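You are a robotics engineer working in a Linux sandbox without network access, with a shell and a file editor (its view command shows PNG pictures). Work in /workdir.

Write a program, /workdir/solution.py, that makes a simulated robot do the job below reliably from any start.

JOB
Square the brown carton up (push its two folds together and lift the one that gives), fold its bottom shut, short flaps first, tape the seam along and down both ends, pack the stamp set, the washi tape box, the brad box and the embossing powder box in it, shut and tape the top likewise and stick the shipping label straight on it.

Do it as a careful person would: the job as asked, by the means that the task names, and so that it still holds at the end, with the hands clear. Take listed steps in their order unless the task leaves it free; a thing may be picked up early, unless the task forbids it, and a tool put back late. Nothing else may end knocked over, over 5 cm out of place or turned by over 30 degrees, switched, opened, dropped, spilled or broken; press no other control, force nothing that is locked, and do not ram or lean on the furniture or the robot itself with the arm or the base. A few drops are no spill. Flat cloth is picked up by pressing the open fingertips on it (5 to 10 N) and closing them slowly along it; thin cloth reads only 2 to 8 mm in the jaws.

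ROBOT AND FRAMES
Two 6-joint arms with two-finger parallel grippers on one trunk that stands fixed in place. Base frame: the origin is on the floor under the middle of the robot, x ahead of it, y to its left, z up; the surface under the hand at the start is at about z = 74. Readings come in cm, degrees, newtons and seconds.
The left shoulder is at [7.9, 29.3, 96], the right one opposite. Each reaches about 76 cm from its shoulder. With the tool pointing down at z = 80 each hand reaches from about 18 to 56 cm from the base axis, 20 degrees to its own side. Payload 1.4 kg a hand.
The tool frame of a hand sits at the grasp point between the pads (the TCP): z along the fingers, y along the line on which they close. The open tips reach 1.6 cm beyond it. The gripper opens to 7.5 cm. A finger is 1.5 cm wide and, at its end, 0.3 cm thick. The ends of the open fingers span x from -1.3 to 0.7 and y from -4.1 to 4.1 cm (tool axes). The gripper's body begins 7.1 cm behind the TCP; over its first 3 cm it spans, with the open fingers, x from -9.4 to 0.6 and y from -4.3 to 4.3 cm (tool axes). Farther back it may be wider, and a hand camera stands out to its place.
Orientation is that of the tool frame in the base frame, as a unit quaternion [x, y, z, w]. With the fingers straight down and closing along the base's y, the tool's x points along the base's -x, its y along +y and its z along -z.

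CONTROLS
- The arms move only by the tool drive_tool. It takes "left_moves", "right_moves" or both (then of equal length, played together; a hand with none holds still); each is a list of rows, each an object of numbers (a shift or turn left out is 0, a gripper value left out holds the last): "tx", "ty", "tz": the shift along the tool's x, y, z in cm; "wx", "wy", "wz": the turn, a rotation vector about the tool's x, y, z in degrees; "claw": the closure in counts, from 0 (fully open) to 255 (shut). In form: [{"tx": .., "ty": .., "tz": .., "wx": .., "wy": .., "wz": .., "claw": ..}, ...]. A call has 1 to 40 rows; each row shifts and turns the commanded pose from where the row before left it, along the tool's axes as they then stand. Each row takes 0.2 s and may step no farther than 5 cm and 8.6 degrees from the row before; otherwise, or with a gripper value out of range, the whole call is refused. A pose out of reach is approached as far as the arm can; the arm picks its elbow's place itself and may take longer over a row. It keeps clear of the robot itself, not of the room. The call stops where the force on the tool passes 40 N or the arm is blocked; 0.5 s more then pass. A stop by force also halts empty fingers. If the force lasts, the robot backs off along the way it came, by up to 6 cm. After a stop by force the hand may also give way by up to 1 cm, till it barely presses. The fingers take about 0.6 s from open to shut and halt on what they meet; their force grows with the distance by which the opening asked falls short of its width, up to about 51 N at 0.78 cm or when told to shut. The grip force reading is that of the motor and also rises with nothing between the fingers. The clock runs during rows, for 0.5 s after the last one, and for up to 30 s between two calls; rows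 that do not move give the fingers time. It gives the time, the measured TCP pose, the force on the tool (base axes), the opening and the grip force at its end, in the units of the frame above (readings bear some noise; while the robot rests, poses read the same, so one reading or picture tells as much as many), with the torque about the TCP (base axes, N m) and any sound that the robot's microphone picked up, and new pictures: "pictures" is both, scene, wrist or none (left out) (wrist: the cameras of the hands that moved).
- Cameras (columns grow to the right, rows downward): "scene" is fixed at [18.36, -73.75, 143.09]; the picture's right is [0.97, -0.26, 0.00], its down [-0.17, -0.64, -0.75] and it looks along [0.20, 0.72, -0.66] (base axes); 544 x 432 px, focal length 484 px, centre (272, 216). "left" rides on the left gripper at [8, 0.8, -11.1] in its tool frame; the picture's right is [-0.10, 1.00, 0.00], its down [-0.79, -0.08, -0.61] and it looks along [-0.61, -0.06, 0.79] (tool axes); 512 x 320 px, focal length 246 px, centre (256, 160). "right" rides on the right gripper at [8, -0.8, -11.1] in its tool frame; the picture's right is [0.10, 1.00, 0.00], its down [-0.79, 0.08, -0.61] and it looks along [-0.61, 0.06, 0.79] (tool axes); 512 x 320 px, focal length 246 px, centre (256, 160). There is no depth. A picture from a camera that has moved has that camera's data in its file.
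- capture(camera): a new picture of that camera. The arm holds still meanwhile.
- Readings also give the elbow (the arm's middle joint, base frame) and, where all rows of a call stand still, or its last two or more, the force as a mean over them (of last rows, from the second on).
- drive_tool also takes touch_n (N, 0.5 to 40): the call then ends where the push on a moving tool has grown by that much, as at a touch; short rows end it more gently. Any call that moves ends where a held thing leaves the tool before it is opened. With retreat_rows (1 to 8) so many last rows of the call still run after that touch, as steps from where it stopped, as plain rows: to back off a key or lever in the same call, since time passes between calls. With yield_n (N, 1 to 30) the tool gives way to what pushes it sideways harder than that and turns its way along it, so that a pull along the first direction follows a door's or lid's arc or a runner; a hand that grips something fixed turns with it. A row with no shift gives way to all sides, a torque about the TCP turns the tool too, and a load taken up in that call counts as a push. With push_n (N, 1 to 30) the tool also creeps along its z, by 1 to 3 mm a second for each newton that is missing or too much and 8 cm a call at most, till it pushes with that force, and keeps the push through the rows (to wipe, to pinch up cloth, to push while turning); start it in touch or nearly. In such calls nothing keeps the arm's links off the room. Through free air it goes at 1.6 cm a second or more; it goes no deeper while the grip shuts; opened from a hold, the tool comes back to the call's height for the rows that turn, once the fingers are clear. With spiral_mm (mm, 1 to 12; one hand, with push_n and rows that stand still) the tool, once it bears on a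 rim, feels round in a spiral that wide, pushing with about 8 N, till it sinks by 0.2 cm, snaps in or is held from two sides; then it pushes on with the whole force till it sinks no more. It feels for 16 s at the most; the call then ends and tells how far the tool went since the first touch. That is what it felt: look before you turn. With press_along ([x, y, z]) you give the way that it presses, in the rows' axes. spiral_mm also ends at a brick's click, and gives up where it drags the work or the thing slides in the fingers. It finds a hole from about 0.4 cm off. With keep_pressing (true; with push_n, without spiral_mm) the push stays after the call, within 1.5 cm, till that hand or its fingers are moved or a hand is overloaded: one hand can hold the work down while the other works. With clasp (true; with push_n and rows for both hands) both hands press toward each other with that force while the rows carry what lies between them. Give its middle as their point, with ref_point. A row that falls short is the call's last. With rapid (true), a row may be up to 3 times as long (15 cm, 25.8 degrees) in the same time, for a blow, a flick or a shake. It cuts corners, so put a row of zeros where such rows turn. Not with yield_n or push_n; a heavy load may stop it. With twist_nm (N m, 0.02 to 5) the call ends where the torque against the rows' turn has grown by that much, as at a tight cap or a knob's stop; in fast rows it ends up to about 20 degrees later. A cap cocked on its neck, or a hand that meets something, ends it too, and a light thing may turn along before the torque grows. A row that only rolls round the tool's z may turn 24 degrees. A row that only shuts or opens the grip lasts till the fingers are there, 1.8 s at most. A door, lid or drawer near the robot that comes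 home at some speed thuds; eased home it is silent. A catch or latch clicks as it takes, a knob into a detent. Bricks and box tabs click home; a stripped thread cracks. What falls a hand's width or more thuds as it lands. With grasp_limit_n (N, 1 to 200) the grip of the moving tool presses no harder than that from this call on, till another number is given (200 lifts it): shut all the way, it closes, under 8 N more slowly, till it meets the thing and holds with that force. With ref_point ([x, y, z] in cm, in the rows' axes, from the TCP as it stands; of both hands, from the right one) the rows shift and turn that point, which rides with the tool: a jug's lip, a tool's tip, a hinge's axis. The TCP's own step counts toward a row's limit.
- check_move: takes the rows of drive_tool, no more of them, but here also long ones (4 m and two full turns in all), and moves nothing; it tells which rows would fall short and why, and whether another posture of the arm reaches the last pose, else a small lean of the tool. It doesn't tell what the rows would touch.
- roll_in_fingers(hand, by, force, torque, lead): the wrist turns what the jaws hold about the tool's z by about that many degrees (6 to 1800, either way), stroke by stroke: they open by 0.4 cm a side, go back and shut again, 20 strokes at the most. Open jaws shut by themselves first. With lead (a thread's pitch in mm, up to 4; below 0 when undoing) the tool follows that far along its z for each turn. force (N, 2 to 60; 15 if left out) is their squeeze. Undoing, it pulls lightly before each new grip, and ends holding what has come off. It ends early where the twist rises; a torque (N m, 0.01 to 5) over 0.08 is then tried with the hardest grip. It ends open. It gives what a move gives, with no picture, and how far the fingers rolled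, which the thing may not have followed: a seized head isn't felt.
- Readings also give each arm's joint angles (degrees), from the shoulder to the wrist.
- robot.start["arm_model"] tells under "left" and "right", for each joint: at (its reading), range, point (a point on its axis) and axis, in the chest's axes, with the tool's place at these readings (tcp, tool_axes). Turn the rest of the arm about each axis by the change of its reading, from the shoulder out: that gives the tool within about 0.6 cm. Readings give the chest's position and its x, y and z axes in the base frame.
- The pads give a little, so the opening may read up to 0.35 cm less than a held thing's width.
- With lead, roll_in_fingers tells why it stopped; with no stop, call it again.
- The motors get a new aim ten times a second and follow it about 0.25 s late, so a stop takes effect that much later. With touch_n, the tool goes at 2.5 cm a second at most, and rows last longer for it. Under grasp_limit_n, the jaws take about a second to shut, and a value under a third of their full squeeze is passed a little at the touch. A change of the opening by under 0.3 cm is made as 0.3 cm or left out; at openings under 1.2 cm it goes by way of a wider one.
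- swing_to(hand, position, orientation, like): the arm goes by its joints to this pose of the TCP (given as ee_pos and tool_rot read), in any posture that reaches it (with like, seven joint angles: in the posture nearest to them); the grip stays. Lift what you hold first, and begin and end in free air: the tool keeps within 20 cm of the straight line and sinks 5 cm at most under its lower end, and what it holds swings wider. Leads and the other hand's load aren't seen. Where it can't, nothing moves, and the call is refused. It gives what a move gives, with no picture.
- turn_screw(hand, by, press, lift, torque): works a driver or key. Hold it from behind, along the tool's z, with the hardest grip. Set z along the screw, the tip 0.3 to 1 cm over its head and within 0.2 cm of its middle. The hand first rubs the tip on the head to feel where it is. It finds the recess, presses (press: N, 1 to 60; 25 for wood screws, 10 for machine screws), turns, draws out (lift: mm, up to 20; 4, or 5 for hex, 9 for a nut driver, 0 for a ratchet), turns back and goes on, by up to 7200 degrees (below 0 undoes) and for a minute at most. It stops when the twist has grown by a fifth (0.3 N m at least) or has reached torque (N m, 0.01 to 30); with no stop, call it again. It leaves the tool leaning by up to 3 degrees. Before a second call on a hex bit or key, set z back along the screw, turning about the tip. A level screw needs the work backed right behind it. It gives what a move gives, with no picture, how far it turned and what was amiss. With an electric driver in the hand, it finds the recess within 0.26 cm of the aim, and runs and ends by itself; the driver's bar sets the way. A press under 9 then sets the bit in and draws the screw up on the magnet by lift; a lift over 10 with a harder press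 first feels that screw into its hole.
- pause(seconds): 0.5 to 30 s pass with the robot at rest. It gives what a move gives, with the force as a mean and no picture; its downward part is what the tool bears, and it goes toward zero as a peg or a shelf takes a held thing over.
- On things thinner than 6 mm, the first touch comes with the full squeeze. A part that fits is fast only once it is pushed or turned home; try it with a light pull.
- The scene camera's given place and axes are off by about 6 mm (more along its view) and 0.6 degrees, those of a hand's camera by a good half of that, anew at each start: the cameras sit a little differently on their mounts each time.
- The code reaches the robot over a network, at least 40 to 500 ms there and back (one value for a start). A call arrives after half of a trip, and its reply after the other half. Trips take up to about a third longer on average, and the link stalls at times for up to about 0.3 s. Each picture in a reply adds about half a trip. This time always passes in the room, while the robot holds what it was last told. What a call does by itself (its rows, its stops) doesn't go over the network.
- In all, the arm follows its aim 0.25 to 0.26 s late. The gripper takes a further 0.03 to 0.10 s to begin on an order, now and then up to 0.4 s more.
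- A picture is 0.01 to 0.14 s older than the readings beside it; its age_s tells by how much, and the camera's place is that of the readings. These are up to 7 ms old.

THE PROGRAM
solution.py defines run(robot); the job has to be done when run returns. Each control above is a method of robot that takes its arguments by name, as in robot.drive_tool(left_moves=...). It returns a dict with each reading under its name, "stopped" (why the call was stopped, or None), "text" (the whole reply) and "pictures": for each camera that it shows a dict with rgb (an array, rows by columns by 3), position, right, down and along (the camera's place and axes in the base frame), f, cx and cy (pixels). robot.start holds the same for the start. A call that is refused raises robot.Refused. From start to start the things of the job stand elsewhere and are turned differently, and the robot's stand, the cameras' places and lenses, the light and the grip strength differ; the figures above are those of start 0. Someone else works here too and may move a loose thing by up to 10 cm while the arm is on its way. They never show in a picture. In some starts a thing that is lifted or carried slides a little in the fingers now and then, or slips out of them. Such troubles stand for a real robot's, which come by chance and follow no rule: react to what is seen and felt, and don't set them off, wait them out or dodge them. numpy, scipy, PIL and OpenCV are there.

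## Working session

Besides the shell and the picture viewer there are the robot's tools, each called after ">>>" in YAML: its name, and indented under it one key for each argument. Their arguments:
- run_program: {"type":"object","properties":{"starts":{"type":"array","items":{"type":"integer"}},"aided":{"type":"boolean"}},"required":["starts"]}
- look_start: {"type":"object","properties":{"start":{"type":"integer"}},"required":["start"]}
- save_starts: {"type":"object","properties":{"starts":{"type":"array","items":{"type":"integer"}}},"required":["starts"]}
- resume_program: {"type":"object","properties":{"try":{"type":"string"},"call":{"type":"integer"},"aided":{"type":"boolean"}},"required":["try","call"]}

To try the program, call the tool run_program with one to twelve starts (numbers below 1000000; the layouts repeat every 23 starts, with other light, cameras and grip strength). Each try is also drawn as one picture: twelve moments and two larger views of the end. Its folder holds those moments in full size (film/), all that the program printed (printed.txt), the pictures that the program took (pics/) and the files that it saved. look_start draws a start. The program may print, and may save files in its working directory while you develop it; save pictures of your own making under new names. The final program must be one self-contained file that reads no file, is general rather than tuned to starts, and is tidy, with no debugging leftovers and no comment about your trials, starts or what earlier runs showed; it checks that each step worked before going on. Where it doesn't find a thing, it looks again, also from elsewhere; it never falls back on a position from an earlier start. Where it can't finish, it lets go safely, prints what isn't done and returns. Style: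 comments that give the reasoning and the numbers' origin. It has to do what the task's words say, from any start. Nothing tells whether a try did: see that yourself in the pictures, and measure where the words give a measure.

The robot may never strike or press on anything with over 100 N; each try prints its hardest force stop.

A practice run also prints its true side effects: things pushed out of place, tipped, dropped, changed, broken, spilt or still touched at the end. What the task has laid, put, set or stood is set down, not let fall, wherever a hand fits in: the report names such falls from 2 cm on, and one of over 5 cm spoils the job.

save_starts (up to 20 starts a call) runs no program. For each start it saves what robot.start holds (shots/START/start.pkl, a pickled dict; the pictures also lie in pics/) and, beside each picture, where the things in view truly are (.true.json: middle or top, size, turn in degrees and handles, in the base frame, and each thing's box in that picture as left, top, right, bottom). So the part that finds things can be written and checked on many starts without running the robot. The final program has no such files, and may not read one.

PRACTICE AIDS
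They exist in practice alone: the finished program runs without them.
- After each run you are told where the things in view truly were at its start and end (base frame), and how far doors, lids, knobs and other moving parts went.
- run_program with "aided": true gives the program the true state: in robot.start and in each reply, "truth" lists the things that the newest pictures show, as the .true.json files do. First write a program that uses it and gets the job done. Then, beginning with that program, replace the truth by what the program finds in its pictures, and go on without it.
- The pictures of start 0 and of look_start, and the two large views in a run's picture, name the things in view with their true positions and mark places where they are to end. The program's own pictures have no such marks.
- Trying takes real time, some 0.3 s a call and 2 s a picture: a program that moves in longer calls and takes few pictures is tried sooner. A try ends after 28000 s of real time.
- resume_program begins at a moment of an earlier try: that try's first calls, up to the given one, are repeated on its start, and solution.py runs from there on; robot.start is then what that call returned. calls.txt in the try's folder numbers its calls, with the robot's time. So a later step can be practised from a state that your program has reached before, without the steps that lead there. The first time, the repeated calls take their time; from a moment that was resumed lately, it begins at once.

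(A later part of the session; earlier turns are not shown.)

View /workdir/v/a.png

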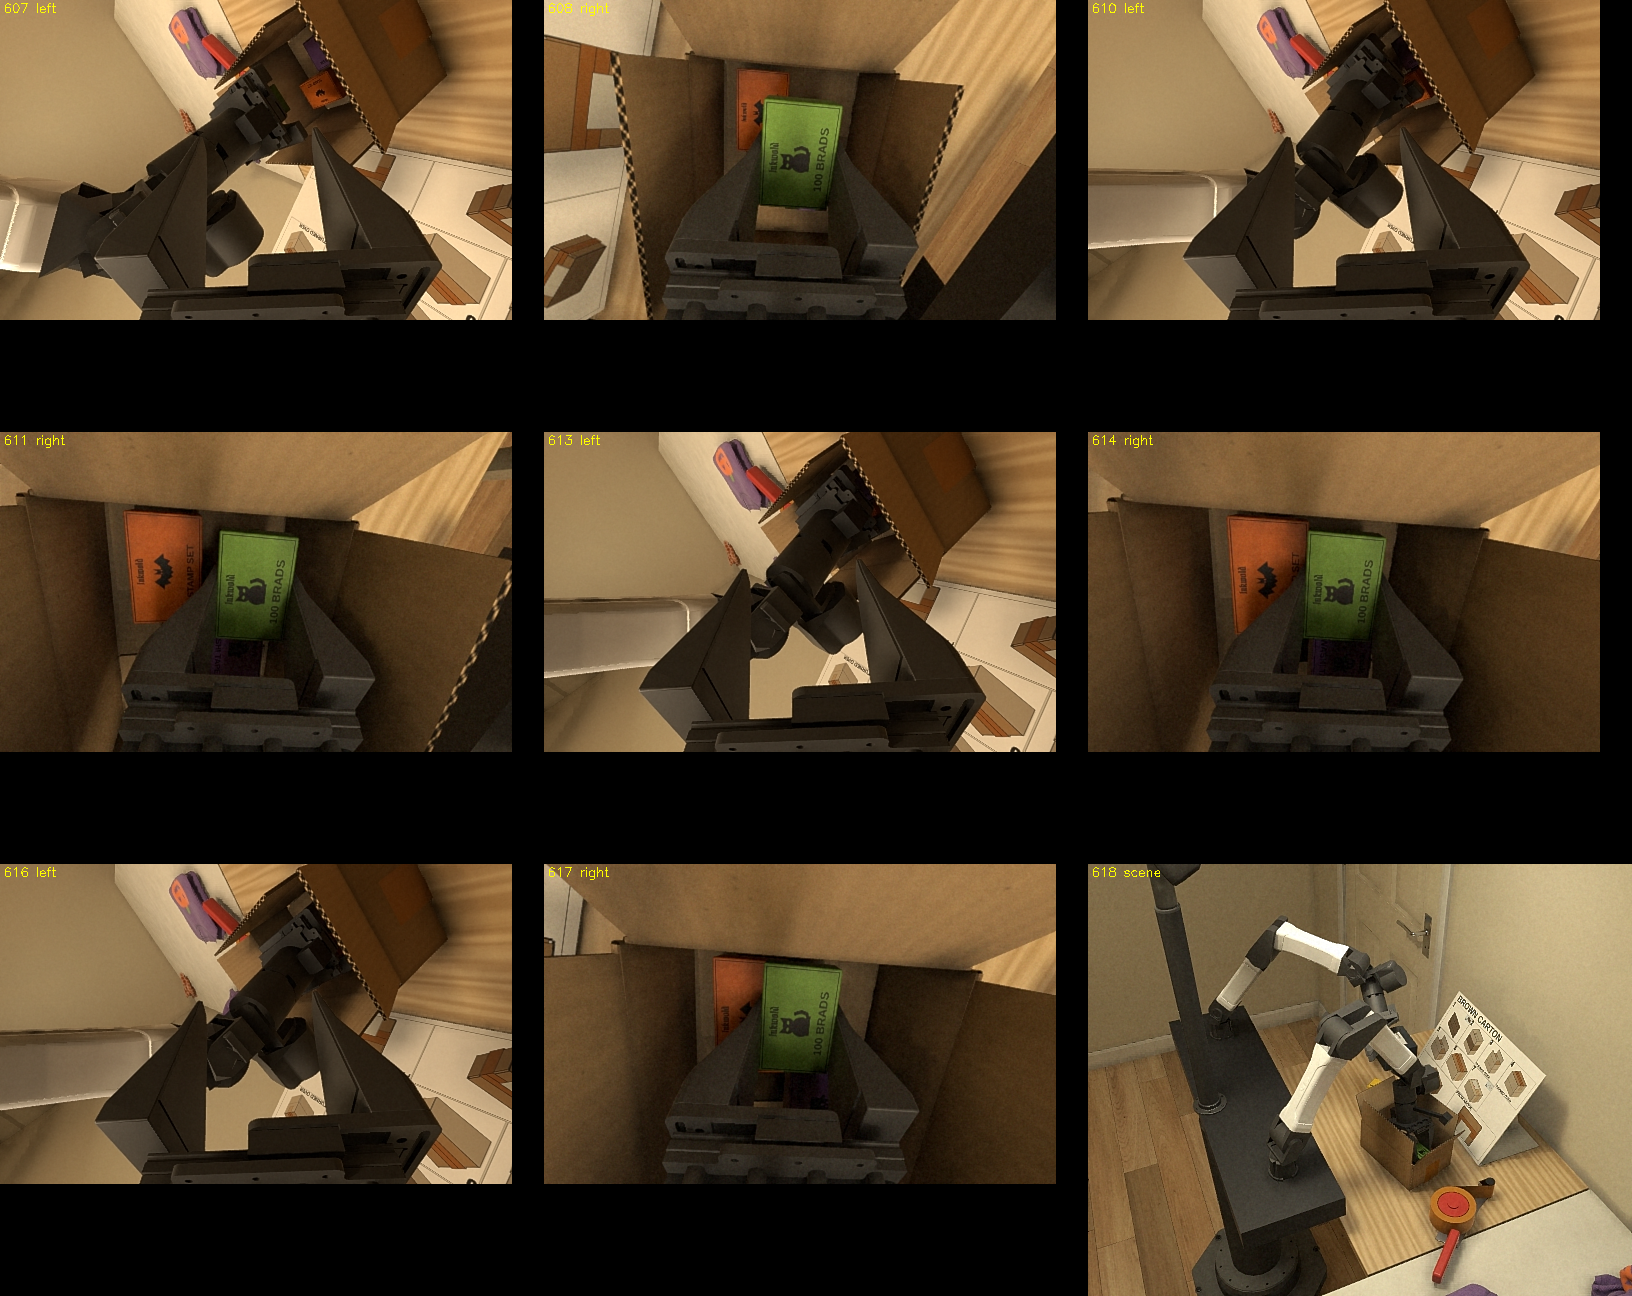

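```bash
cd /workdir; cat src/a_kin.py src/b_arm.py
```

```text
import contextlib
import functools
import itertools
import math
import re

import cv2
import numpy as np
from scipy.optimize import least_squares
from scipy.sparse.csgraph import dijkstra
from scipy.spatial.distance import cdist
from scipy.spatial.transform import Rotation

X, Y, Z = np.eye(3)
O = np.zeros(3)
SIDES = ("left", "right")
TABLE = 74.0


class Trouble(Exception):
    """A step did not work."""


class NoRoom(Trouble):
    """Other things leave the carton or the hands at it no room."""


class NoWay(Trouble):
    """No free way to a pose was found."""


class Stopped(Trouble):
    """The robot cut a move short."""


# ------------------------------------------------------------------ geometry


def V(*a):
    return np.array(a, float)


def norm(v):
    return float(np.linalg.norm(v))


def unit(v):
    return np.asarray(v, float) / np.linalg.norm(v)


def cos(deg):
    return np.cos(np.radians(deg))


def sin(deg):
    return np.sin(np.radians(deg))


def wrap(deg, period=360.0):
    return (deg + period / 2) % period - period / 2


def turn(v):
    """The matrix of a rotation vector in degrees."""
    return cv2.Rodrigues(np.radians(np.asarray(v, float)))[0]


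def rotvec(R):
    return np.degrees(Rotation.from_matrix(R).as_rotvec())


def Rx(deg):
    c, s = math.cos(math.radians(deg)), math.sin(math.radians(deg))
    return np.array([[1, 0, 0], [0, c, -s], [0, s, c]])


def Ry(deg):
    c, s = math.cos(math.radians(deg)), math.sin(math.radians(deg))
    return np.array([[c, 0, s], [0, 1, 0], [-s, 0, c]])


def Rz(deg):
    c, s = math.cos(math.radians(deg)), math.sin(math.radians(deg))
    return np.array([[c, -s, 0], [s, c, 0], [0, 0, 1]])


def heading(R):
    """The angle of the axes about the vertical, taken from their y."""
    return math.degrees(math.atan2(-R[0, 1], R[1, 1]))


def frame(z, x):
    """Axes with z as given and x as near to the given one as can be."""
    z = unit(z)
    x = unit(x - (x @ z) * z)
    return np.column_stack([x, np.cross(z, x), z])


CUBE = np.array(list(itertools.product((-0.5, 0.5), repeat=3)))


class Box:
    def __init__(self, centre, R, size):
        self.centre, self.R, self.size = np.asarray(centre, float), R, np.asarray(size, float)

    def corners(self):
        return self.centre + (CUBE * self.size) @ self.R.T

    def distance(self, points):
        """Signed distance of the points from the box."""
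        d = np.abs((points - self.centre) @ self.R) - self.size / 2
        return np.linalg.norm(np.maximum(d, 0), axis=-1) + np.minimum(d.max(-1), 0)


# ---------------------------------------------------------------- kinematics

# Link lengths and joint ranges are those of robot.start["arm_model"]; its third joint is fixed.
UPPER, FORE, FORE_UP, WRIST, HAND, TIP_OFF = 26.4, 24.5, 6.0, 7.4, 16.63, 4.4
Q_LOW, Q_HIGH = V(-148, -88, 2, -88, 2, -118), V(173, 118, 175, 88, 178, 118)
DOWN = np.diag([-1.0, 1.0, -1.0])  # fingers down, camera toward the robot


def shoulder(sign):
    return V(6, 30 * sign, 96)


def chain(sign, q):
    """A point on each joint's axis, the axes, and the tool pose; sign is +1 for the left arm."""
    R1 = Rz(-sign * q[0])
    p2 = shoulder(sign) + 2 * R1[:, 0]
    p3 = p2 + UPPER * (R1 @ Ry(q[1]))[:, 2]
    p4 = p3 + R1 @ Ry(q[1] + q[2] - 90) @ V(FORE, 0, FORE_UP)
    R4 = R1 @ Ry(q[1] + q[2] + q[3] - 180)
    p5 = p4 - WRIST * R4[:, 2]
    R5 = R4 @ Rx(sign * (q[4] - 90))
    R6 = R5 @ Rz(sign * q[5])
    points = np.array([shoulder(sign), p2, p3, p4, p5, p5])
    axes = np.array([-sign * Z, R1[:, 1], R1[:, 1], R1[:, 1], sign * R4[:, 0], sign * R5[:, 2]])
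    return points, axes, p5 + R6 @ V(-TIP_OFF, 0, -HAND), R6 @ DOWN


def forward(sign, q):
    return chain(sign, q)[2:]


def inverse(sign, p, R):
    """Joint angles (elbow up) for a tool pose, and how many cm the wrist could reach farther."""
    w = p - HAND * R[:, 2] - TIP_OFF * R[:, 0] - shoulder(sign)
    yaw = math.atan2(w[1], w[0])
    M = Rz(-math.degrees(yaw)) @ R @ DOWN
    side = math.asin(max(-1.0, min(1.0, -M[1, 2])))
    pitch = math.atan2(M[0, 2], M[2, 2])
    roll = math.atan2(M[1, 0], M[1, 1])
    r = math.hypot(w[0], w[1]) - 2 + WRIST * math.sin(pitch)
    h = w[2] + WRIST * math.cos(pitch)
    fore, d = math.hypot(FORE, FORE_UP), math.hypot(r, h)
    bend = math.acos(max(-1.0, min(1.0, (d * d - UPPER**2 - fore**2) / (2 * UPPER * fore))))
    q2 = math.atan2(r, h) - math.atan2(fore * math.sin(bend), UPPER + fore * math.cos(bend))
    q3 = bend + math.atan2(FORE_UP, FORE)
    q4 = (pitch - q2 - q3) % (2 * math.pi) - math.pi
    return np.degrees([-sign * yaw, q2, q3, q4, sign * side + math.pi / 2, sign * roll]), UPPER + fore - d


# ---------------------------------------------------------------------- arms

TIP = V(-0.3, 0, 1.6)  # the middle of the shut fingertips, in tool axes
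STIFFNESS = V(80, 80, 80, 10, 10, 10)  # N m per radian: joint deflection against the force read
FLEX = V(0, 0.08, 0.05, 0.75, 1, 1)  # degrees per N m that the readings miss: pictures against readings
FRICTION = V(0.22, 0.55, 0.5, 0.4, 0.5, 0.4)  # degrees by which each joint rests short of its aim
# The finger's outline as the hand cameras show it: z, the x of its slanted edge, its thickness.
FINGER = ((1.6, -1.3, 0.3), (0, -1.9, 0.5), (-1.5, -3.0, 0.9), (-3, -4.5, 1.5), (-4.3, -6.7, 2.1),
          (-5.3, -9.4, 2.3), (-6.7, -9.4, 2.3))


# The robot's own stand: its platform, its post and the two arm bases.
STAND = [Box((-4, 0, 80), np.eye(3), (40, 88, 12)), Box((-3, 0, 125), np.eye(3), (14, 14, 80)),
         Box((6, 30, 91), np.eye(3), (13, 12, 12)), Box((6, -30, 91), np.eye(3), (13, 12, 12))]


@functools.lru_cache(maxsize=None)
def hand_shape(width):
    """The hand as balls (x, y, z, radius) in tool axes: fingers, rail, motor, camera."""
    balls = []
    for z, back, thick in FINGER:
        for x in np.linspace(0.6, back, 2 + int(-back / 1.6)):
            balls += [(x, s * (width / 2 + y), z, 0) for s in (1, -1) for y in (0, thick)]
    balls += [(x, y, -8, 0.9) for x in (-8.5, -6.5, -4.4, -2.3, -0.3) for y in (-3.4, -1.2, 1.2, 3.4)]
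    balls += [(-TIP_OFF, 0, z, 3.1) for z in (-10.5, -13, -15.5, -18)]
    balls += [(x, 0, -11.7, 0.9) for x in (0.5, 2.5, 4.5, 6.5)] + [(8.8, 0, -11.9, 2.2)]
    return np.array(balls)


NOTHING = np.zeros((0, 4))
TIP_BALLS = 28  # the first so many of them are the last 3 cm of the fingers


def clearance(balls, boxes):
    if not len(boxes):
        return 99.0
    R, centre, size = (np.array([getattr(box, k) for box in boxes]) for k in ("R", "centre", "size"))
    d = np.abs((balls[:, :3] - centre[:, None]) @ R) - size[:, None] / 2
    outside = np.maximum(d, 0)
    deepest = np.maximum(np.maximum(d[..., 0], d[..., 1]), d[..., 2])
    return (np.sqrt(np.einsum("ijk,ijk->ij", outside, outside)) + np.minimum(deepest, 0) - balls[:, 3]).min()


def separation(a, b):
    return (cdist(a[:, :3], b[:, :3]) - a[:, 3:] - b[:, 3]).min()


class Aim:
    """What a hand is to do: bring its point `at` to p, with axes R, and exert `push` there."""

    def __init__(self, p, R, at=TIP, push=O):
        self.p, self.R, self.at, self.push = np.asarray(p, float), R, at, push

    def pose(self):
        return self.p - self.R @ self.at, self.R

    def moved(self, shift=O, push=O):
        return Aim(self.p + shift, self.R, self.at, push)

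    def toward(self, other, share):
        p = self.p + self.R @ (other.at - self.at)
        R = self.R @ turn(share * rotvec(self.R.T @ other.R))
        return Aim(p + share * (other.p - p), R, other.at, self.push + share * (other.push - self.push))


class Arm:
    """One arm: its calibration, its readings, and the command that it holds."""

    def __init__(self, side, reading):
        self.side, self.sign = side, 1 if side == "left" else -1
        self.error = np.zeros(18)  # joint zeros, base turn and shift, camera turn and shift
        self.load = None  # (weight, centre of mass in tool axes) of what it carries
        self.cargo = NOTHING  # the same thing as balls in tool axes
        self.aim = Aim(O, DOWN)
        self.read(reading)
        self.rest()

    def read(self, reading):
        self.reading = np.array(reading[self.side + "_joint angles"])[[0, 1, 3, 4, 5, 6]]
        self.width = reading[self.side + "_grip_width"]
        self.q = self.reading + FLEX * sum(self.torques(self.reading, self.aim))

    def rest(self):
        """Take the present place as the command, as the robot does after a stop."""
        self.sent, self.lead, self.adrift = self.reading.copy(), np.zeros(6), False
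        self.aim = Aim(*self.pose(), at=O)

    def torques(self, q, aim):
        """The joint torques from the arm's own weight, and from the load and the aim's push."""
        points, axes, p, R = chain(self.sign, q + self.error[:6])

        def torque(place, force):
            return np.cross(axes, (place - points) / 100) @ force

        links = torque((points[2] + 2.5 * points[3]) / 3.5, -14 * Z) * (np.arange(6) < 3)
        outside = torque(p + R @ aim.at, -aim.push)
        if self.load:
            outside += torque(p + R @ self.load[1], -self.load[0] * Z)
        return links + torque(p + R @ V(-3.5, 0, -12), -8 * Z), outside

    def command(self, q, aim):
        """The motors bear the arm's own weight, but yield to anything more."""
        own, outside = self.torques(q, aim)
        return q - FLEX * (own + outside) - np.degrees(outside / STIFFNESS)

    def to_world(self, p, R=None, error=None):
        error = self.error if error is None else error
        B, s = turn(error[6:9]), shoulder(self.sign)
        p = s + (p - s) @ B.T + error[9:12]
        return p if R is None else (p, B @ R)

    def pose(self, q=None, error=None):
        """Where the tool truly is at these joint readings."""
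        error = self.error if error is None else error
        return self.to_world(*forward(self.sign, (self.q if q is None else q) + error[:6]), error)

    def point(self):
        """Where the aim's point has got to."""
        p, R = self.pose()
        return p + R @ self.aim.at

    def joints(self, aim):
        """The joint angles at which the tool is at the aim, and how many cm of reach are left."""
        B, s = turn(self.error[6:9]), shoulder(self.sign)
        p, R = aim.pose()
        q, spare = inverse(self.sign, s + B.T @ (p - s - self.error[9:12]), B.T @ R)
        return q - self.error[:6], spare

    def margin(self, aim):
        """Degrees left to the nearest joint limit; a cm of reach counts as 8 of them."""
        q, spare = self.joints(aim)
        both = np.array([q, self.command(q, aim) if self.load or aim.push.any() else q])
        return min((both - Q_LOW).min(), (Q_HIGH - both).min(), 8 * (spare - 0.4), 2 * (both[:, 2].min() - 25))

    def push(self):
        """The force that the aim's point exerts, from how far the joints are held off their command."""
        points, axes, p, R = chain(self.sign, self.q + self.error[:6])
        torque = np.radians(self.sent - self.lead - self.reading) * STIFFNESS + self.torques(self.q, self.aim.moved())[1]
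        weight = 1 / (FRICTION * STIFFNESS)
        J = np.cross(axes, (p + R @ self.aim.at - points) / 100)
        return np.linalg.lstsq(J * weight[:, None], torque * weight, rcond=None)[0]

    def balls(self, q=None, width=None, true=True, cargo=None):
        """The hand, its cargo and the links as balls, where they truly are or where they are read."""
        q = (self.q if q is None else q) + true * self.error[:6]
        points, axes, p, R = chain(self.sign, q)
        hand = np.vstack([hand_shape(round(self.width if width is None else width, 1)),
                          self.cargo if cargo is None else cargo])
        # The forearm runs above the elbow's axis; the sizes are those that check_move keeps clear.
        share, along = np.linspace(0, 1, 7)[:, None], Rz(-self.sign * q[0]) @ Ry(q[1] + q[2] - 90)
        elbow = points[2] + FORE_UP * along[:, 2]
        links = np.vstack([elbow + 3 * along[:, 0], points[1] + share[3:] * (points[2] - points[1]),
                           elbow + share * (points[3] - elbow), (points[3] + points[4]) / 2,
                           points[4] + np.outer((5, 7.5), self.sign * axes[4])])
        centres = np.vstack([p + hand[:, :3] @ R.T, links])
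        return np.c_[self.to_world(centres) if true else centres, np.r_[hand[:, 3], 8.3, [4.1] * 11, [3.7] * 3]]


class Body:
    """Both arms, moved through drive_tool."""

    ROW = (4.0, 7.2)  # cm and degrees a row in free air, inside drive_tool's limits

    def __init__(self, robot):
        self.robot, self.heard = robot, []
        self.left, self.right = self.arms = [Arm(side, robot.start) for side in SIDES]

    def other(self, arm):
        return self.right if arm is self.left else self.left

    def read(self, reply):
        for arm in self.arms:
            arm.read(reply)
        for line in reply["text"].splitlines():
            if line.startswith("heard:"):
                self.heard += [sound.strip() for sound in line[len("heard:"):].split(",")]

    def pause(self, seconds):
        self.read(self.robot.pause(seconds=seconds))

    def send(self, commands, claws=None, **options):
        """Play lists of joint commands, leading each joint by its friction."""
        poses = {}
        for arm, qs in commands.items():
            poses[arm] = [forward(arm.sign, arm.sent)]
            for q in np.clip(qs, Q_LOW + 1, Q_HIGH - 1):
                arm.lead = np.clip(arm.lead + q - (arm.sent - arm.lead), -FRICTION, FRICTION)
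                arm.sent = q + arm.lead
                poses[arm].append(forward(arm.sign, arm.sent))
        self.play(poses, claws, **options)

    def play(self, poses, claws=None, **options):
        rows = {arm: [] for arm in poses}
        for k in range(1, len(next(iter(poses.values())))):
            steps = {arm: (P[k - 1][1].T @ (P[k][0] - P[k - 1][0]), rotvec(P[k - 1][1].T @ P[k][1]))
                     for arm, P in poses.items()}
            n = max(math.ceil(max(norm(t) / 4.95, norm(w) / 8.55, 0.5)) for t, w in steps.values())
            for arm, (t, w) in steps.items():
                for i in range(n):
                    step = [*turn(-w * i / n) @ t / n, *w / n]
                    rows[arm].append(dict(zip(("tx", "ty", "tz", "wx", "wy", "wz"), map(float, step))))
        for arm, width in (claws or {}).items():
            rows[arm][0]["claw"] = round(255 * (1 - min(max(width, 0), 7.5) / 7.5))
        for k in range(0, len(next(iter(rows.values()))), 40):
            reply = self.robot.drive_tool(**{a.side + "_moves": r[k:k + 40] for a, r in rows.items()}, **options)
            self.read(reply)
            short = re.search(r"row (\d+):[^)]*short by", reply["text"])
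            if reply["stopped"] or short:
                for arm in rows:
                    arm.rest()
                    if not reply["stopped"]:  # only a stop resets the command; else it stays about at that row
                        p, R = poses[arm][0]
                        for row in rows[arm][:k + int(short[1])]:
                            step = V(*row.values())
                            p, R = p + R @ step[:3], R @ turn(step[3:6])
                        arm.sent, arm.adrift = inverse(arm.sign, p, R)[0], True
                raise Stopped(reply["stopped"] or "a pose is out of reach")

    def realign(self, arm):
        """Rows count from the command, so once that is in doubt it is given anew as a whole pose."""
        p, R = forward(arm.sign, arm.sent)
        with contextlib.suppress(self.robot.Refused):
            self.read(self.robot.swing_to(hand=arm.side, position=p.tolist(),
                                          orientation=Rotation.from_matrix(R).as_quat().tolist()))
            arm.adrift = False

    def move(self, paths, step=2.0, swing=6.0, claws=None, **options):
        """Straight from aim to aim, at so many cm and degrees a row; paths maps arms to aims."""
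        paths = {arm: p if isinstance(p, list) else [p] for arm, p in paths.items()}
        commands = {arm: [] for arm in paths}
        for k in range(len(next(iter(paths.values())))):
            n = 1
            for arm, path in paths.items():
                a, b = arm.aim.toward(path[k], 0), path[k]
                n = max(n, norm(b.p - a.p) / step, norm(rotvec(a.R.T @ b.R)) / swing, norm(b.push - a.push) / 1.5)
            n = math.ceil(n)
            for arm, path in paths.items():
                aims = [arm.aim.toward(path[k], (i + 1) / n) for i in range(n)]
                commands[arm] += [arm.command(arm.joints(a)[0], a) for a in aims]
                arm.aim = path[k]
        self.send(commands, claws, **options)

    def room(self, qs, boxes, widths=None):
        """The least gap between the arms in qs, at those readings, and the boxes, the stand and each other.

        The robot guards itself by its readings, while real contact goes by the true places: both count.
        """
        shapes = [{arm: arm.balls(qs.get(arm), (widths or {}).get(arm), true) for arm in self.arms}
                  for true in (True, False)]
        return min(*(separation(*both.values()) for both in shapes),
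                   *(clearance(shapes[0][arm], boxes) for arm in qs),
                   *(clearance(both[arm], STAND) for both in shapes for arm in qs))

    def way(self, start, goal, boxes, widths):
        """Joint waypoints for the arms in goal, round the boxes: a road map, checked as it is used."""
        arms, rng = list(goal), np.random.default_rng(0)
        levers = np.tile(V(45, 45, 40, 28, 22, 16), len(arms)) * np.pi / 180  # cm a degree, at the most

        def split(q):
            return dict(zip(arms, q.reshape(-1, 6)))

        def room(q):
            return self.room(split(q), boxes, widths)

        def free(a, b):
            n = math.ceil(norm((b - a) * levers) / 2.5) + 1
            return all(room(a + (b - a) * k) > need for k in rng.permutation(np.arange(1, n)) / n)

        nodes = [np.concatenate([qs[arm] for arm in arms]) for qs in (start, goal)]
        need = min(2.5, room(nodes[0]) - 0.4, room(nodes[1]) - 0.4)
        if free(*nodes):
            return [goal]
        if len(arms) > 1:
            return None
        checked = {}
        for spread in (10, 18, 28, 40):
            for _ in range(60):
                q = nodes[0] + (nodes[1] - nodes[0]) * np.clip(rng.uniform(-0.4, 1.4), 0, 1)
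                q = np.clip(q + spread * rng.normal(size=6), Q_LOW + 12, Q_HIGH - 12)
                if q[2] > 35 and abs(q[0]) < 95 and room(q) > 3:
                    nodes.append(q)
            cost = cdist(nodes * levers, nodes * levers) + 8
            for (i, j), ok in checked.items():
                cost[i, j] = cost[j, i] = cost[i, j] * ok
            for _ in range(80):
                before = dijkstra(cost, indices=1, return_predecessors=True)[1]
                route = [0]
                while route[-1] >= 0 and route[-1] != 1:
                    route.append(before[route[-1]])
                if route[-1] < 0:
                    break
                for i, j in zip(route, route[1:]):
                    if (i, j) not in checked:
                        checked[i, j] = free(nodes[i], nodes[j])
                    if not checked[i, j]:
                        cost[i, j] = cost[j, i] = 0
                        break
                else:
                    return [split(nodes[i]) for i in route[1:]]
        return None

    def travel(self, aims, boxes, claws=None, pace=1.0):
        """Through free air to the aims: both arms at once where the way is straight, else in turn."""
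        start = {arm: arm.q for arm in aims}
        goal = {arm: np.clip(arm.joints(aim)[0], Q_LOW + 1, Q_HIGH - 1) for arm, aim in aims.items()}
        widths = {arm: max(arm.width, width) for arm, width in (claws or {}).items()}
        waypoints = self.way(start, goal, boxes, widths)
        if waypoints is None:
            if len(aims) == 1:
                raise NoWay("no free way for the %s arm" % next(iter(aims)).side)
            for arm in sorted(aims, key=lambda a: -self.room({a: goal[a]}, [])):
                self.travel({arm: aims[arm]}, boxes, {a: w for a, w in (claws or {}).items() if a is arm}, pace)
            return
        commands = {arm: [] for arm in aims}
        for a, b in zip([start] + waypoints, waypoints):
            n = 0
            for arm in aims:
                P = [forward(arm.sign, a[arm] + (b[arm] - a[arm]) * k / 12) for k in range(13)]
                n = max(n, *(max(norm(p - o) / self.ROW[0], norm(rotvec(Q.T @ R)) / self.ROW[1])
                             for (o, Q), (p, R) in zip(P, P[1:])))
            n = math.ceil(12 * n / pace + 0.01)
            for arm in aims:  # one row of rest at each waypoint keeps the arm from cutting the corner
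                commands[arm] += [arm.command(a[arm] + (b[arm] - a[arm]) * min(1, (k + 1) / n), aims[arm])
                                  for k in range(n + 1)]
        for arm, aim in aims.items():
            arm.aim = aim
        self.send(commands, claws)

    def grip(self, claws, **options):
        self.play({arm: [forward(arm.sign, arm.sent)] * 2 for arm in claws}, claws, **options)

    def settle(self, *arms, within=0.2):
        """Work off what friction has left between the aims and the readings, in free air."""
        for _ in range(3):
            poses = {}
            for arm in arms:
                if norm(arm.point() - arm.aim.p) > within:
                    q = arm.joints(arm.aim)[0]
                    miss, before = q - arm.q, forward(arm.sign, arm.sent)
                    back = (miss * arm.lead < 0) & (np.abs(miss) > 0.2)
                    arm.lead = np.clip(np.where(back, np.sign(miss) * FRICTION, arm.lead + miss), -2.5, 2.5)
                    arm.sent = arm.command(q, arm.aim) + arm.lead
                    poses[arm] = [before, forward(arm.sign, arm.sent)]
            if not poses:
                return
            self.play(poses)
```

```bash
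cd /workdir; cat src/c_things.py; cat tools/lib.py | head -70; grep -v '^pair' runs/096_start2/log.txt | tail -22 | cut -c1-600
```

```text
# -------------------------------------------------------------------- things

# Sizes in cm of the four boxes, in the order in which they are packed.
GOODS = {"stamp set": (7.8, 4.8, 3.0), "washi tape box": (7.2, 4.6, 3.8), "brad box": (6.4, 4.2, 2.4),
         "embossing powder box": (6.8, 4.4, 3.4)}
# The tape gun's frame: x from the handle to the roller, y to the blade's side, z along the roll's axle.
ROLL, ROLLER, GUN_HEIGHT = V(3.8, 0.9, 0), V(14.15, -5.05, 0), 2.9
LABEL_HEIGHT = 7.5
# The carton between its creases: width, length, height; its flaps' reach and the card's thickness.
WIDTH, LENGTH, HEIGHT, FLAP, CARD = 14.0, 20.0, 9.6, 7.1, 0.35


def ring(centre, radius):
    angles = np.arange(0, 360, 15)
    return centre + radius * np.c_[cos(angles), sin(angles), 0 * angles]


class Thing:
    """A rigid thing: its pose, the convex one-coloured parts it is seen by, and the boxes it fills."""

    def __init__(self, name, height, parts, solids):
        self.name, self.height, self.parts, self.solids = name, height, parts, solids
        self.p = self.R = None

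    def on_table(self, x):
        return V(x[0], x[1], TABLE + self.height), Rz(x[2])

    def place(self):
        return V(*self.p[:2], heading(self.R))

    def boxes(self):
        return [Box(self.p + self.R @ V(*centre), self.R, size) for centre, size in self.solids]


def make_things():
    things = [Thing(name, size[2] / 2, [(name, CUBE * size)], [(O, size)]) for name, size in GOODS.items()]
    handle = V(-8.65, -1.85, -0.1) + CUBE * (12.7, 2.05, 3.35)
    things.append(Thing("tape gun", GUN_HEIGHT, [("red", ring(ROLL + 2.65 * Z, 3.75)), ("red", handle)],
                        [((-8.7, -1.8, 0), (13, 2.3, 3.6)), (ROLL, (9.8, 9.8, 5.6)), ((12, -3, 0), (6.5, 6, 5.6))]))
    things.append(Thing("label", LABEL_HEIGHT, [("white", CUBE * (11.4, 7.6, 0))],
                        [(O, (11.4, 7.6, 0.2)), ((2.6, 0, -3.8), (11.8, 12, 7.5))]))
    return {thing.name: thing for thing in things}


def cut_up(start, side):
    """A straight edge as pieces of about 2 cm."""
    cuts = start + np.linspace(0.03, 0.97, round(norm(side) / 2) + 1)[:, None] * side
    return list(zip(cuts, cuts[1:]))


class Carton:
    """The carton's frame: x across, y along, z to the end in hand, from the middle of its four walls.

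    Walls and flaps count +x, +y, -x, -y; flaps[0] are those at +z. Flap angles count inward from
    the wall's plane, and `shear` is the angle between the walls: 90 when it is square.
    """

    def __init__(self, p, R, shear=90.0):
        self.p, self.R, self.shear, self.flaps = p, R, shear, np.zeros((2, 4))

    def panels(self):
        """The walls, then the flaps, in the card's middle: each a corner and its two sides."""
        across = WIDTH / 2 * V(sin(self.shear), -cos(self.shear), 0)
        corners = [i * across + j * LENGTH / 2 * Y for i, j in ((1, -1), (1, 1), (-1, 1), (-1, -1), (1, -1))]
        walls, flaps = [], [[], []]
        for k, (a, b) in enumerate(zip(corners, corners[1:])):
            along = unit(b - a)
            out = np.cross(along, Z)
            walls.append([a + out * CARD / 2 - HEIGHT / 2 * Z, b - a, HEIGHT * Z])
            slot = 0.35 * along
            for end, up in enumerate((Z, -Z)):
                c, s = cos(self.flaps[end, k]), sin(self.flaps[end, k])
                hinge = a + slot + (HEIGHT / 2 - 0.4 * (k % 2)) * up
                flaps[end].append([hinge + (c * out + s * up) * CARD / 2, b - a - 2 * slot, FLAP * (c * up - s * out)])
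        panels = np.array(walls + flaps[0] + flaps[1]) @ self.R.T
        panels[:, 0] += self.p
        return panels

    def is_tube(self):
        """Opened, but with no flap folded in to keep it square."""
        return self.shear > 20 and self.flaps.max() < 20

    def corners(self):
        a, u, v = self.panels().transpose(1, 0, 2)
        return np.vstack([a, a + u, a + v, a + u + v])

    def moved(self, spot, R):
        """A copy with other axes that rests on the table at the spot."""
        other = Carton(V(*spot[:2], 0), R, self.shear)
        other.flaps = self.flaps.copy()
        other.p[2] = TABLE + CARD / 2 - other.corners()[:, 2].min()
        return other

    def placed(self, spot, yaw):
        return self.moved(spot, Rz(yaw - heading(self.R)) @ self.R)

    def folded(self, first, *angles):
        """A copy with the upper long flaps (first = 0) or short flaps (1) at these angles."""
        other = self.moved(self.p, self.R)
        other.flaps[0, first::2] = angles
        return other

    def sheared(self, shear):
        """A copy that lies on the same wall, opened to another angle."""
        shift = WIDTH / 2 * (cos(self.shear) - cos(shear)) * self.R[:, 1]
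        return Carton(O, self.R, shear).moved(self.p + shift, self.R)

    def balls(self):
        return np.insert(self.edges()[0][:, 0], 3, CARD / 2, axis=1)

    def boxes(self):
        return [Box(a + (u + v) / 2, frame(np.cross(u, v), u), (norm(u), norm(v), CARD)) for a, u, v in self.panels()]

    def edges(self):
        """The panels' edges cut into pieces of about 2 cm, and the panel that each belongs to."""
        pieces, owners = [], []
        for k, (a, u, v) in enumerate(self.panels()):
            shut = k >= 4 and self.flaps.flat[k - 4] > 89 and k % 2 == 0  # then the tape hides its edge
            for start, side in [(a, v)] if k < 4 else [(a, v), (a + u, v), (a, u), (a + v, u)][:4 - shut]:
                pieces += cut_up(start, side)
                owners += [k] * (len(pieces) - len(owners))
        return np.array(pieces), np.array(owners)

    def hides(self, eye, points, owners):
        """Which of the points a panel other than their own hides from the eye."""
        hidden = np.zeros(len(points), bool)
        for k, (a, u, v) in enumerate(self.panels()):
            normal = unit(np.cross(u, v))
            share = ((a - points) @ normal) / ((eye - points) @ normal + 1e-9)
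            hits = points + share[:, None] * (eye - points) - a - (u + v) / 2
            inside = (np.abs(hits @ unit(u)) < norm(u) / 2 - 0.25) & (np.abs(hits @ unit(v)) < norm(v) / 2 - 0.25)
            hidden |= inside & (share > 0.002) & (share < 1) & (owners != k)
        return hidden
import glob,pickle,os,json
_s=''.join(open(f).read() for f in sorted(glob.glob('/workdir/src/[a-z]_*.py')))+open('/workdir/src/dev.py').read()
exec(compile(_s.replace("LOG = open('log.txt', 'w', buffering=1)",'LOG=None'),'sol','exec'))
CAL13 = dict(left=[-0.01, -0.3, 1.18, 4.31, -0.23, -1.44, 0.42, -1.06, 0.0, 2.13, -0.26, -0.65, 0.01, 0.31, -0.09, -0.12, 0.24, -0.33],
 right=[-0.67, 1.7, 0.36, -6.15, -0.88, 1.88, -0.19, -2.0, -0.01, -3.01, -0.25, -0.1, 0.25, -0.13, -0.06, -0.1, 0.18, 0.11])
def arms(cal=None,n=13):
    st=pickle.load(open(f'/workdir/shots/{n}/start.pkl','rb')); A=[Arm(s,st) for s in SIDES]
    if cal:
        for a in A: a.error=V(*cal[a.side])
    return A
class Cam:
    def __init__(s): s.error=np.zeros(6)
def logviews(run,A,cam=None,start='*'):
    cam=cam or Cam()
    for e in pickle.load(open(glob.glob(f'/workdir/runs/{int(run):03d}_start{start}/log.pkl')[0],'rb')):
        for a in A: a.read(e['last'])
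        for k,p in e['pictures'].items():
            v=View(dict(p,rgb=cv2.imdecode(p['rgb'],1)),dict(left=A[0],right=A[1],scene=cam)[k],A); v.n,v.cam,v.truth=e['n'],k,{t['name']:t for t in e['truth'] or []}
            yield v
def draw(v,pieces=(),things=(),s=1.0,text=''):
    im=v.rgb[...,::-1].copy(); im[v.hidden>0]=im[v.hidden>0]//2+np.array([60,0,0],'u1')
    im=cv2.resize(im,None,fx=s,fy=s,interpolation=cv2.INTER_CUBIC if s>1 else cv2.INTER_AREA)
    P=lambda p: np.round(((v.project(p)+.5)*s-.5)*16).astype(int)
    for e in pieces: a,b=P(np.array([e[0]*.8+e[1]*.2,e[0]*.2+e[1]*.8])); cv2.line(im,tuple(a.tolist()),tuple(b.tolist()),(255,255,0),1,cv2.LINE_AA,4)
    for t in things:
        for c,pts in t.parts:
            if t.p is not None and v.depth(t.p)>5: cv2.polylines(im,[cv2.convexHull(P(t.p+pts@t.R.T).astype('i4'))],True,(255,255,0),1,cv2.LINE_AA,4)
    cv2.putText(im,text,(3,12),0,.42,(0,255,255),1); return im
def sheet(ims,cols=3,out='/workdir/v/a.png'):
    h=max(i.shape[0] for i in ims); w=max(i.shape[1] for i in ims); M=np.zeros(((len(ims)+cols-1)//cols*h,cols*w,3),'u1')
    for k,i in enumerate(ims): r,c=divmod(k,cols); M[r*h:r*h+i.shape[0],c*w:c*w+i.shape[1]]=i
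    cv2.imwrite(out,M)
def truecarton(T):
    """carton pose from truth (z = end of bottom flaps)"""
    c=lambda n:V(*T['brown carton '+n]['centre'])
    l,r=c('left wall'),c('right wall'); y=unit(l-r); z=V(*T['brown carton right wall']['axis']); z=unit(z)
    p=(l+r)/2
    if (c('left bottom flap')-p)@z<0: z=-z
    if y[1]<0: y=-y
    y=unit(y-(y@z)*z); return p,np.column_stack([np.cross(y,z),y,z])
class R0: pass
TN={'label':'shipping label','tape gun':'red tape gun'}
def bench(run,start):
    r=R0(); r.start=pickle.load(open(f'/workdir/shots/{int(start)%23}/start.pkl','rb')); b=Bench(r)
    vs=list(logviews(run,b.arms,b.scene,start)); T={}
    for v in vs: T.update(v.truth)
    return b,vs,T
def truthplace(t,T):
    u=T[TN.get(t.name,t.name)]; return V(*u['centre'][:2],u['yaw']+90*(t.name=='label'))
def gauge(b,T):
    P=np.array([t.place()[:2] for t in b.things.values()]); Q=np.array([truthplace(t,T)[:2] for t in b.things.values()])
    p,q=P-P.mean(0),Q-Q.mean(0); a=np.degrees(np.arctan2((p[:,0]*q[:,1]-p[:,1]*q[:,0]).sum(),(p*q).sum()))
    return (lambda x:Rz(a)@(x-V(*P.mean(0),0))+V(*Q.mean(0),0)),a
def load(run,mark,start='*'):
    exec(open('/workdir/exp/common.py').read(),globals())
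    d=pickle.loads(zlib.decompress(pickle.load(open(glob.glob(f'/workdir/runs/{int(run):03d}_start{start}/marks.pkl')[0],'rb'))[mark]))
    r=R0(); r.truth=d['truth']; r.n=d['n']
    return dec(d['state'],{},r)
#571 relay brad  [41.7 8.3 -69.1] 167 8 (left ((-45 0 28) 2.4) ([41.0 8.5 -30.0] 0)) 3.4 
#574 confirm brad  [0.0 0.2 1.0] 0.99 
#577 seize brad  4.1 [0.1 -0.1 0.2] 
#592 confirm brad  [-0.1 -0.2 -0.1] 1 
#598 seize brad  4.1 [0.0 0.0 0.0] 
MARK held 599 t 1248.4
#603 check C(39.9,-27.8,14.6 s90) 0.41 1.0 
#606  r aim [ 40.6 -32.7  88.2] err [ 0.07 -0.09 -0.03] [0.3 0.3 0.4] push [-0.3  0.7  1.5] w 4.1 q [ 10  21 109  54 106 -98]
[ 0.05 -0.11 -0.03] [-0.07  0.76  1.49]
true(39.7,-27.8,79.0,14.2) s89 b:90/91/90/90 t:-24/-27/-1/1
#609  r aim [ 38.7 -34.1  82.2] err [ 0.22 -0.1   0.14] [0.2 0.2 0.4] push [0.2 0.5 0.4] w 4.1 q [  9  34 107  55 108 -99]
[ 0.18 -0.15  0.14] [0.3  0.41 0.38]
true(39.7,-27.8,79.0,14.2) s89 b:90/91/90/90 t:-24/-27/-1/1
#612  r aim [ 38.7 -34.1  79.7] err [1.17 0.06 0.9 ] [ 0.6 -2.3  0.4] push [-0.6 -0.3 -0.9] w 4.1 q [  9  36 107  50 108 -99]
[ 1.14 -0.24  0.9 ] [-0.66 -0.09 -0.94]
true(39.8,-27.7,79.1,14.2) s89 b:90/90/90/90 t:-24/-27/-2/1
#615  r aim [ 38.7 -34.1  77.2] err [2.65 0.14 2.92] [ 0.3 -6.1  0.6] push [-0.7 -2.  -6. ] w 4.1 q [  9  37 107  45 109 -99]
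[ 2.6  -0.53  2.92] [-1.14 -1.76 -6.03]
true(39.8,-27.7,79.1,14.2) s89 b:90/90/90/90 t:-24/-27/-8/1
realign False [-0.27  0.03 -0.33] 1273.8
#620  r aim [ 40.4 -31.8  94.7] err [-0.2   0.07 -0.35] [0.4 0.7 0.3] push [-0.6  0.2  1.5] w 4.1 q [ 11   0 123  39 105 -96]
```

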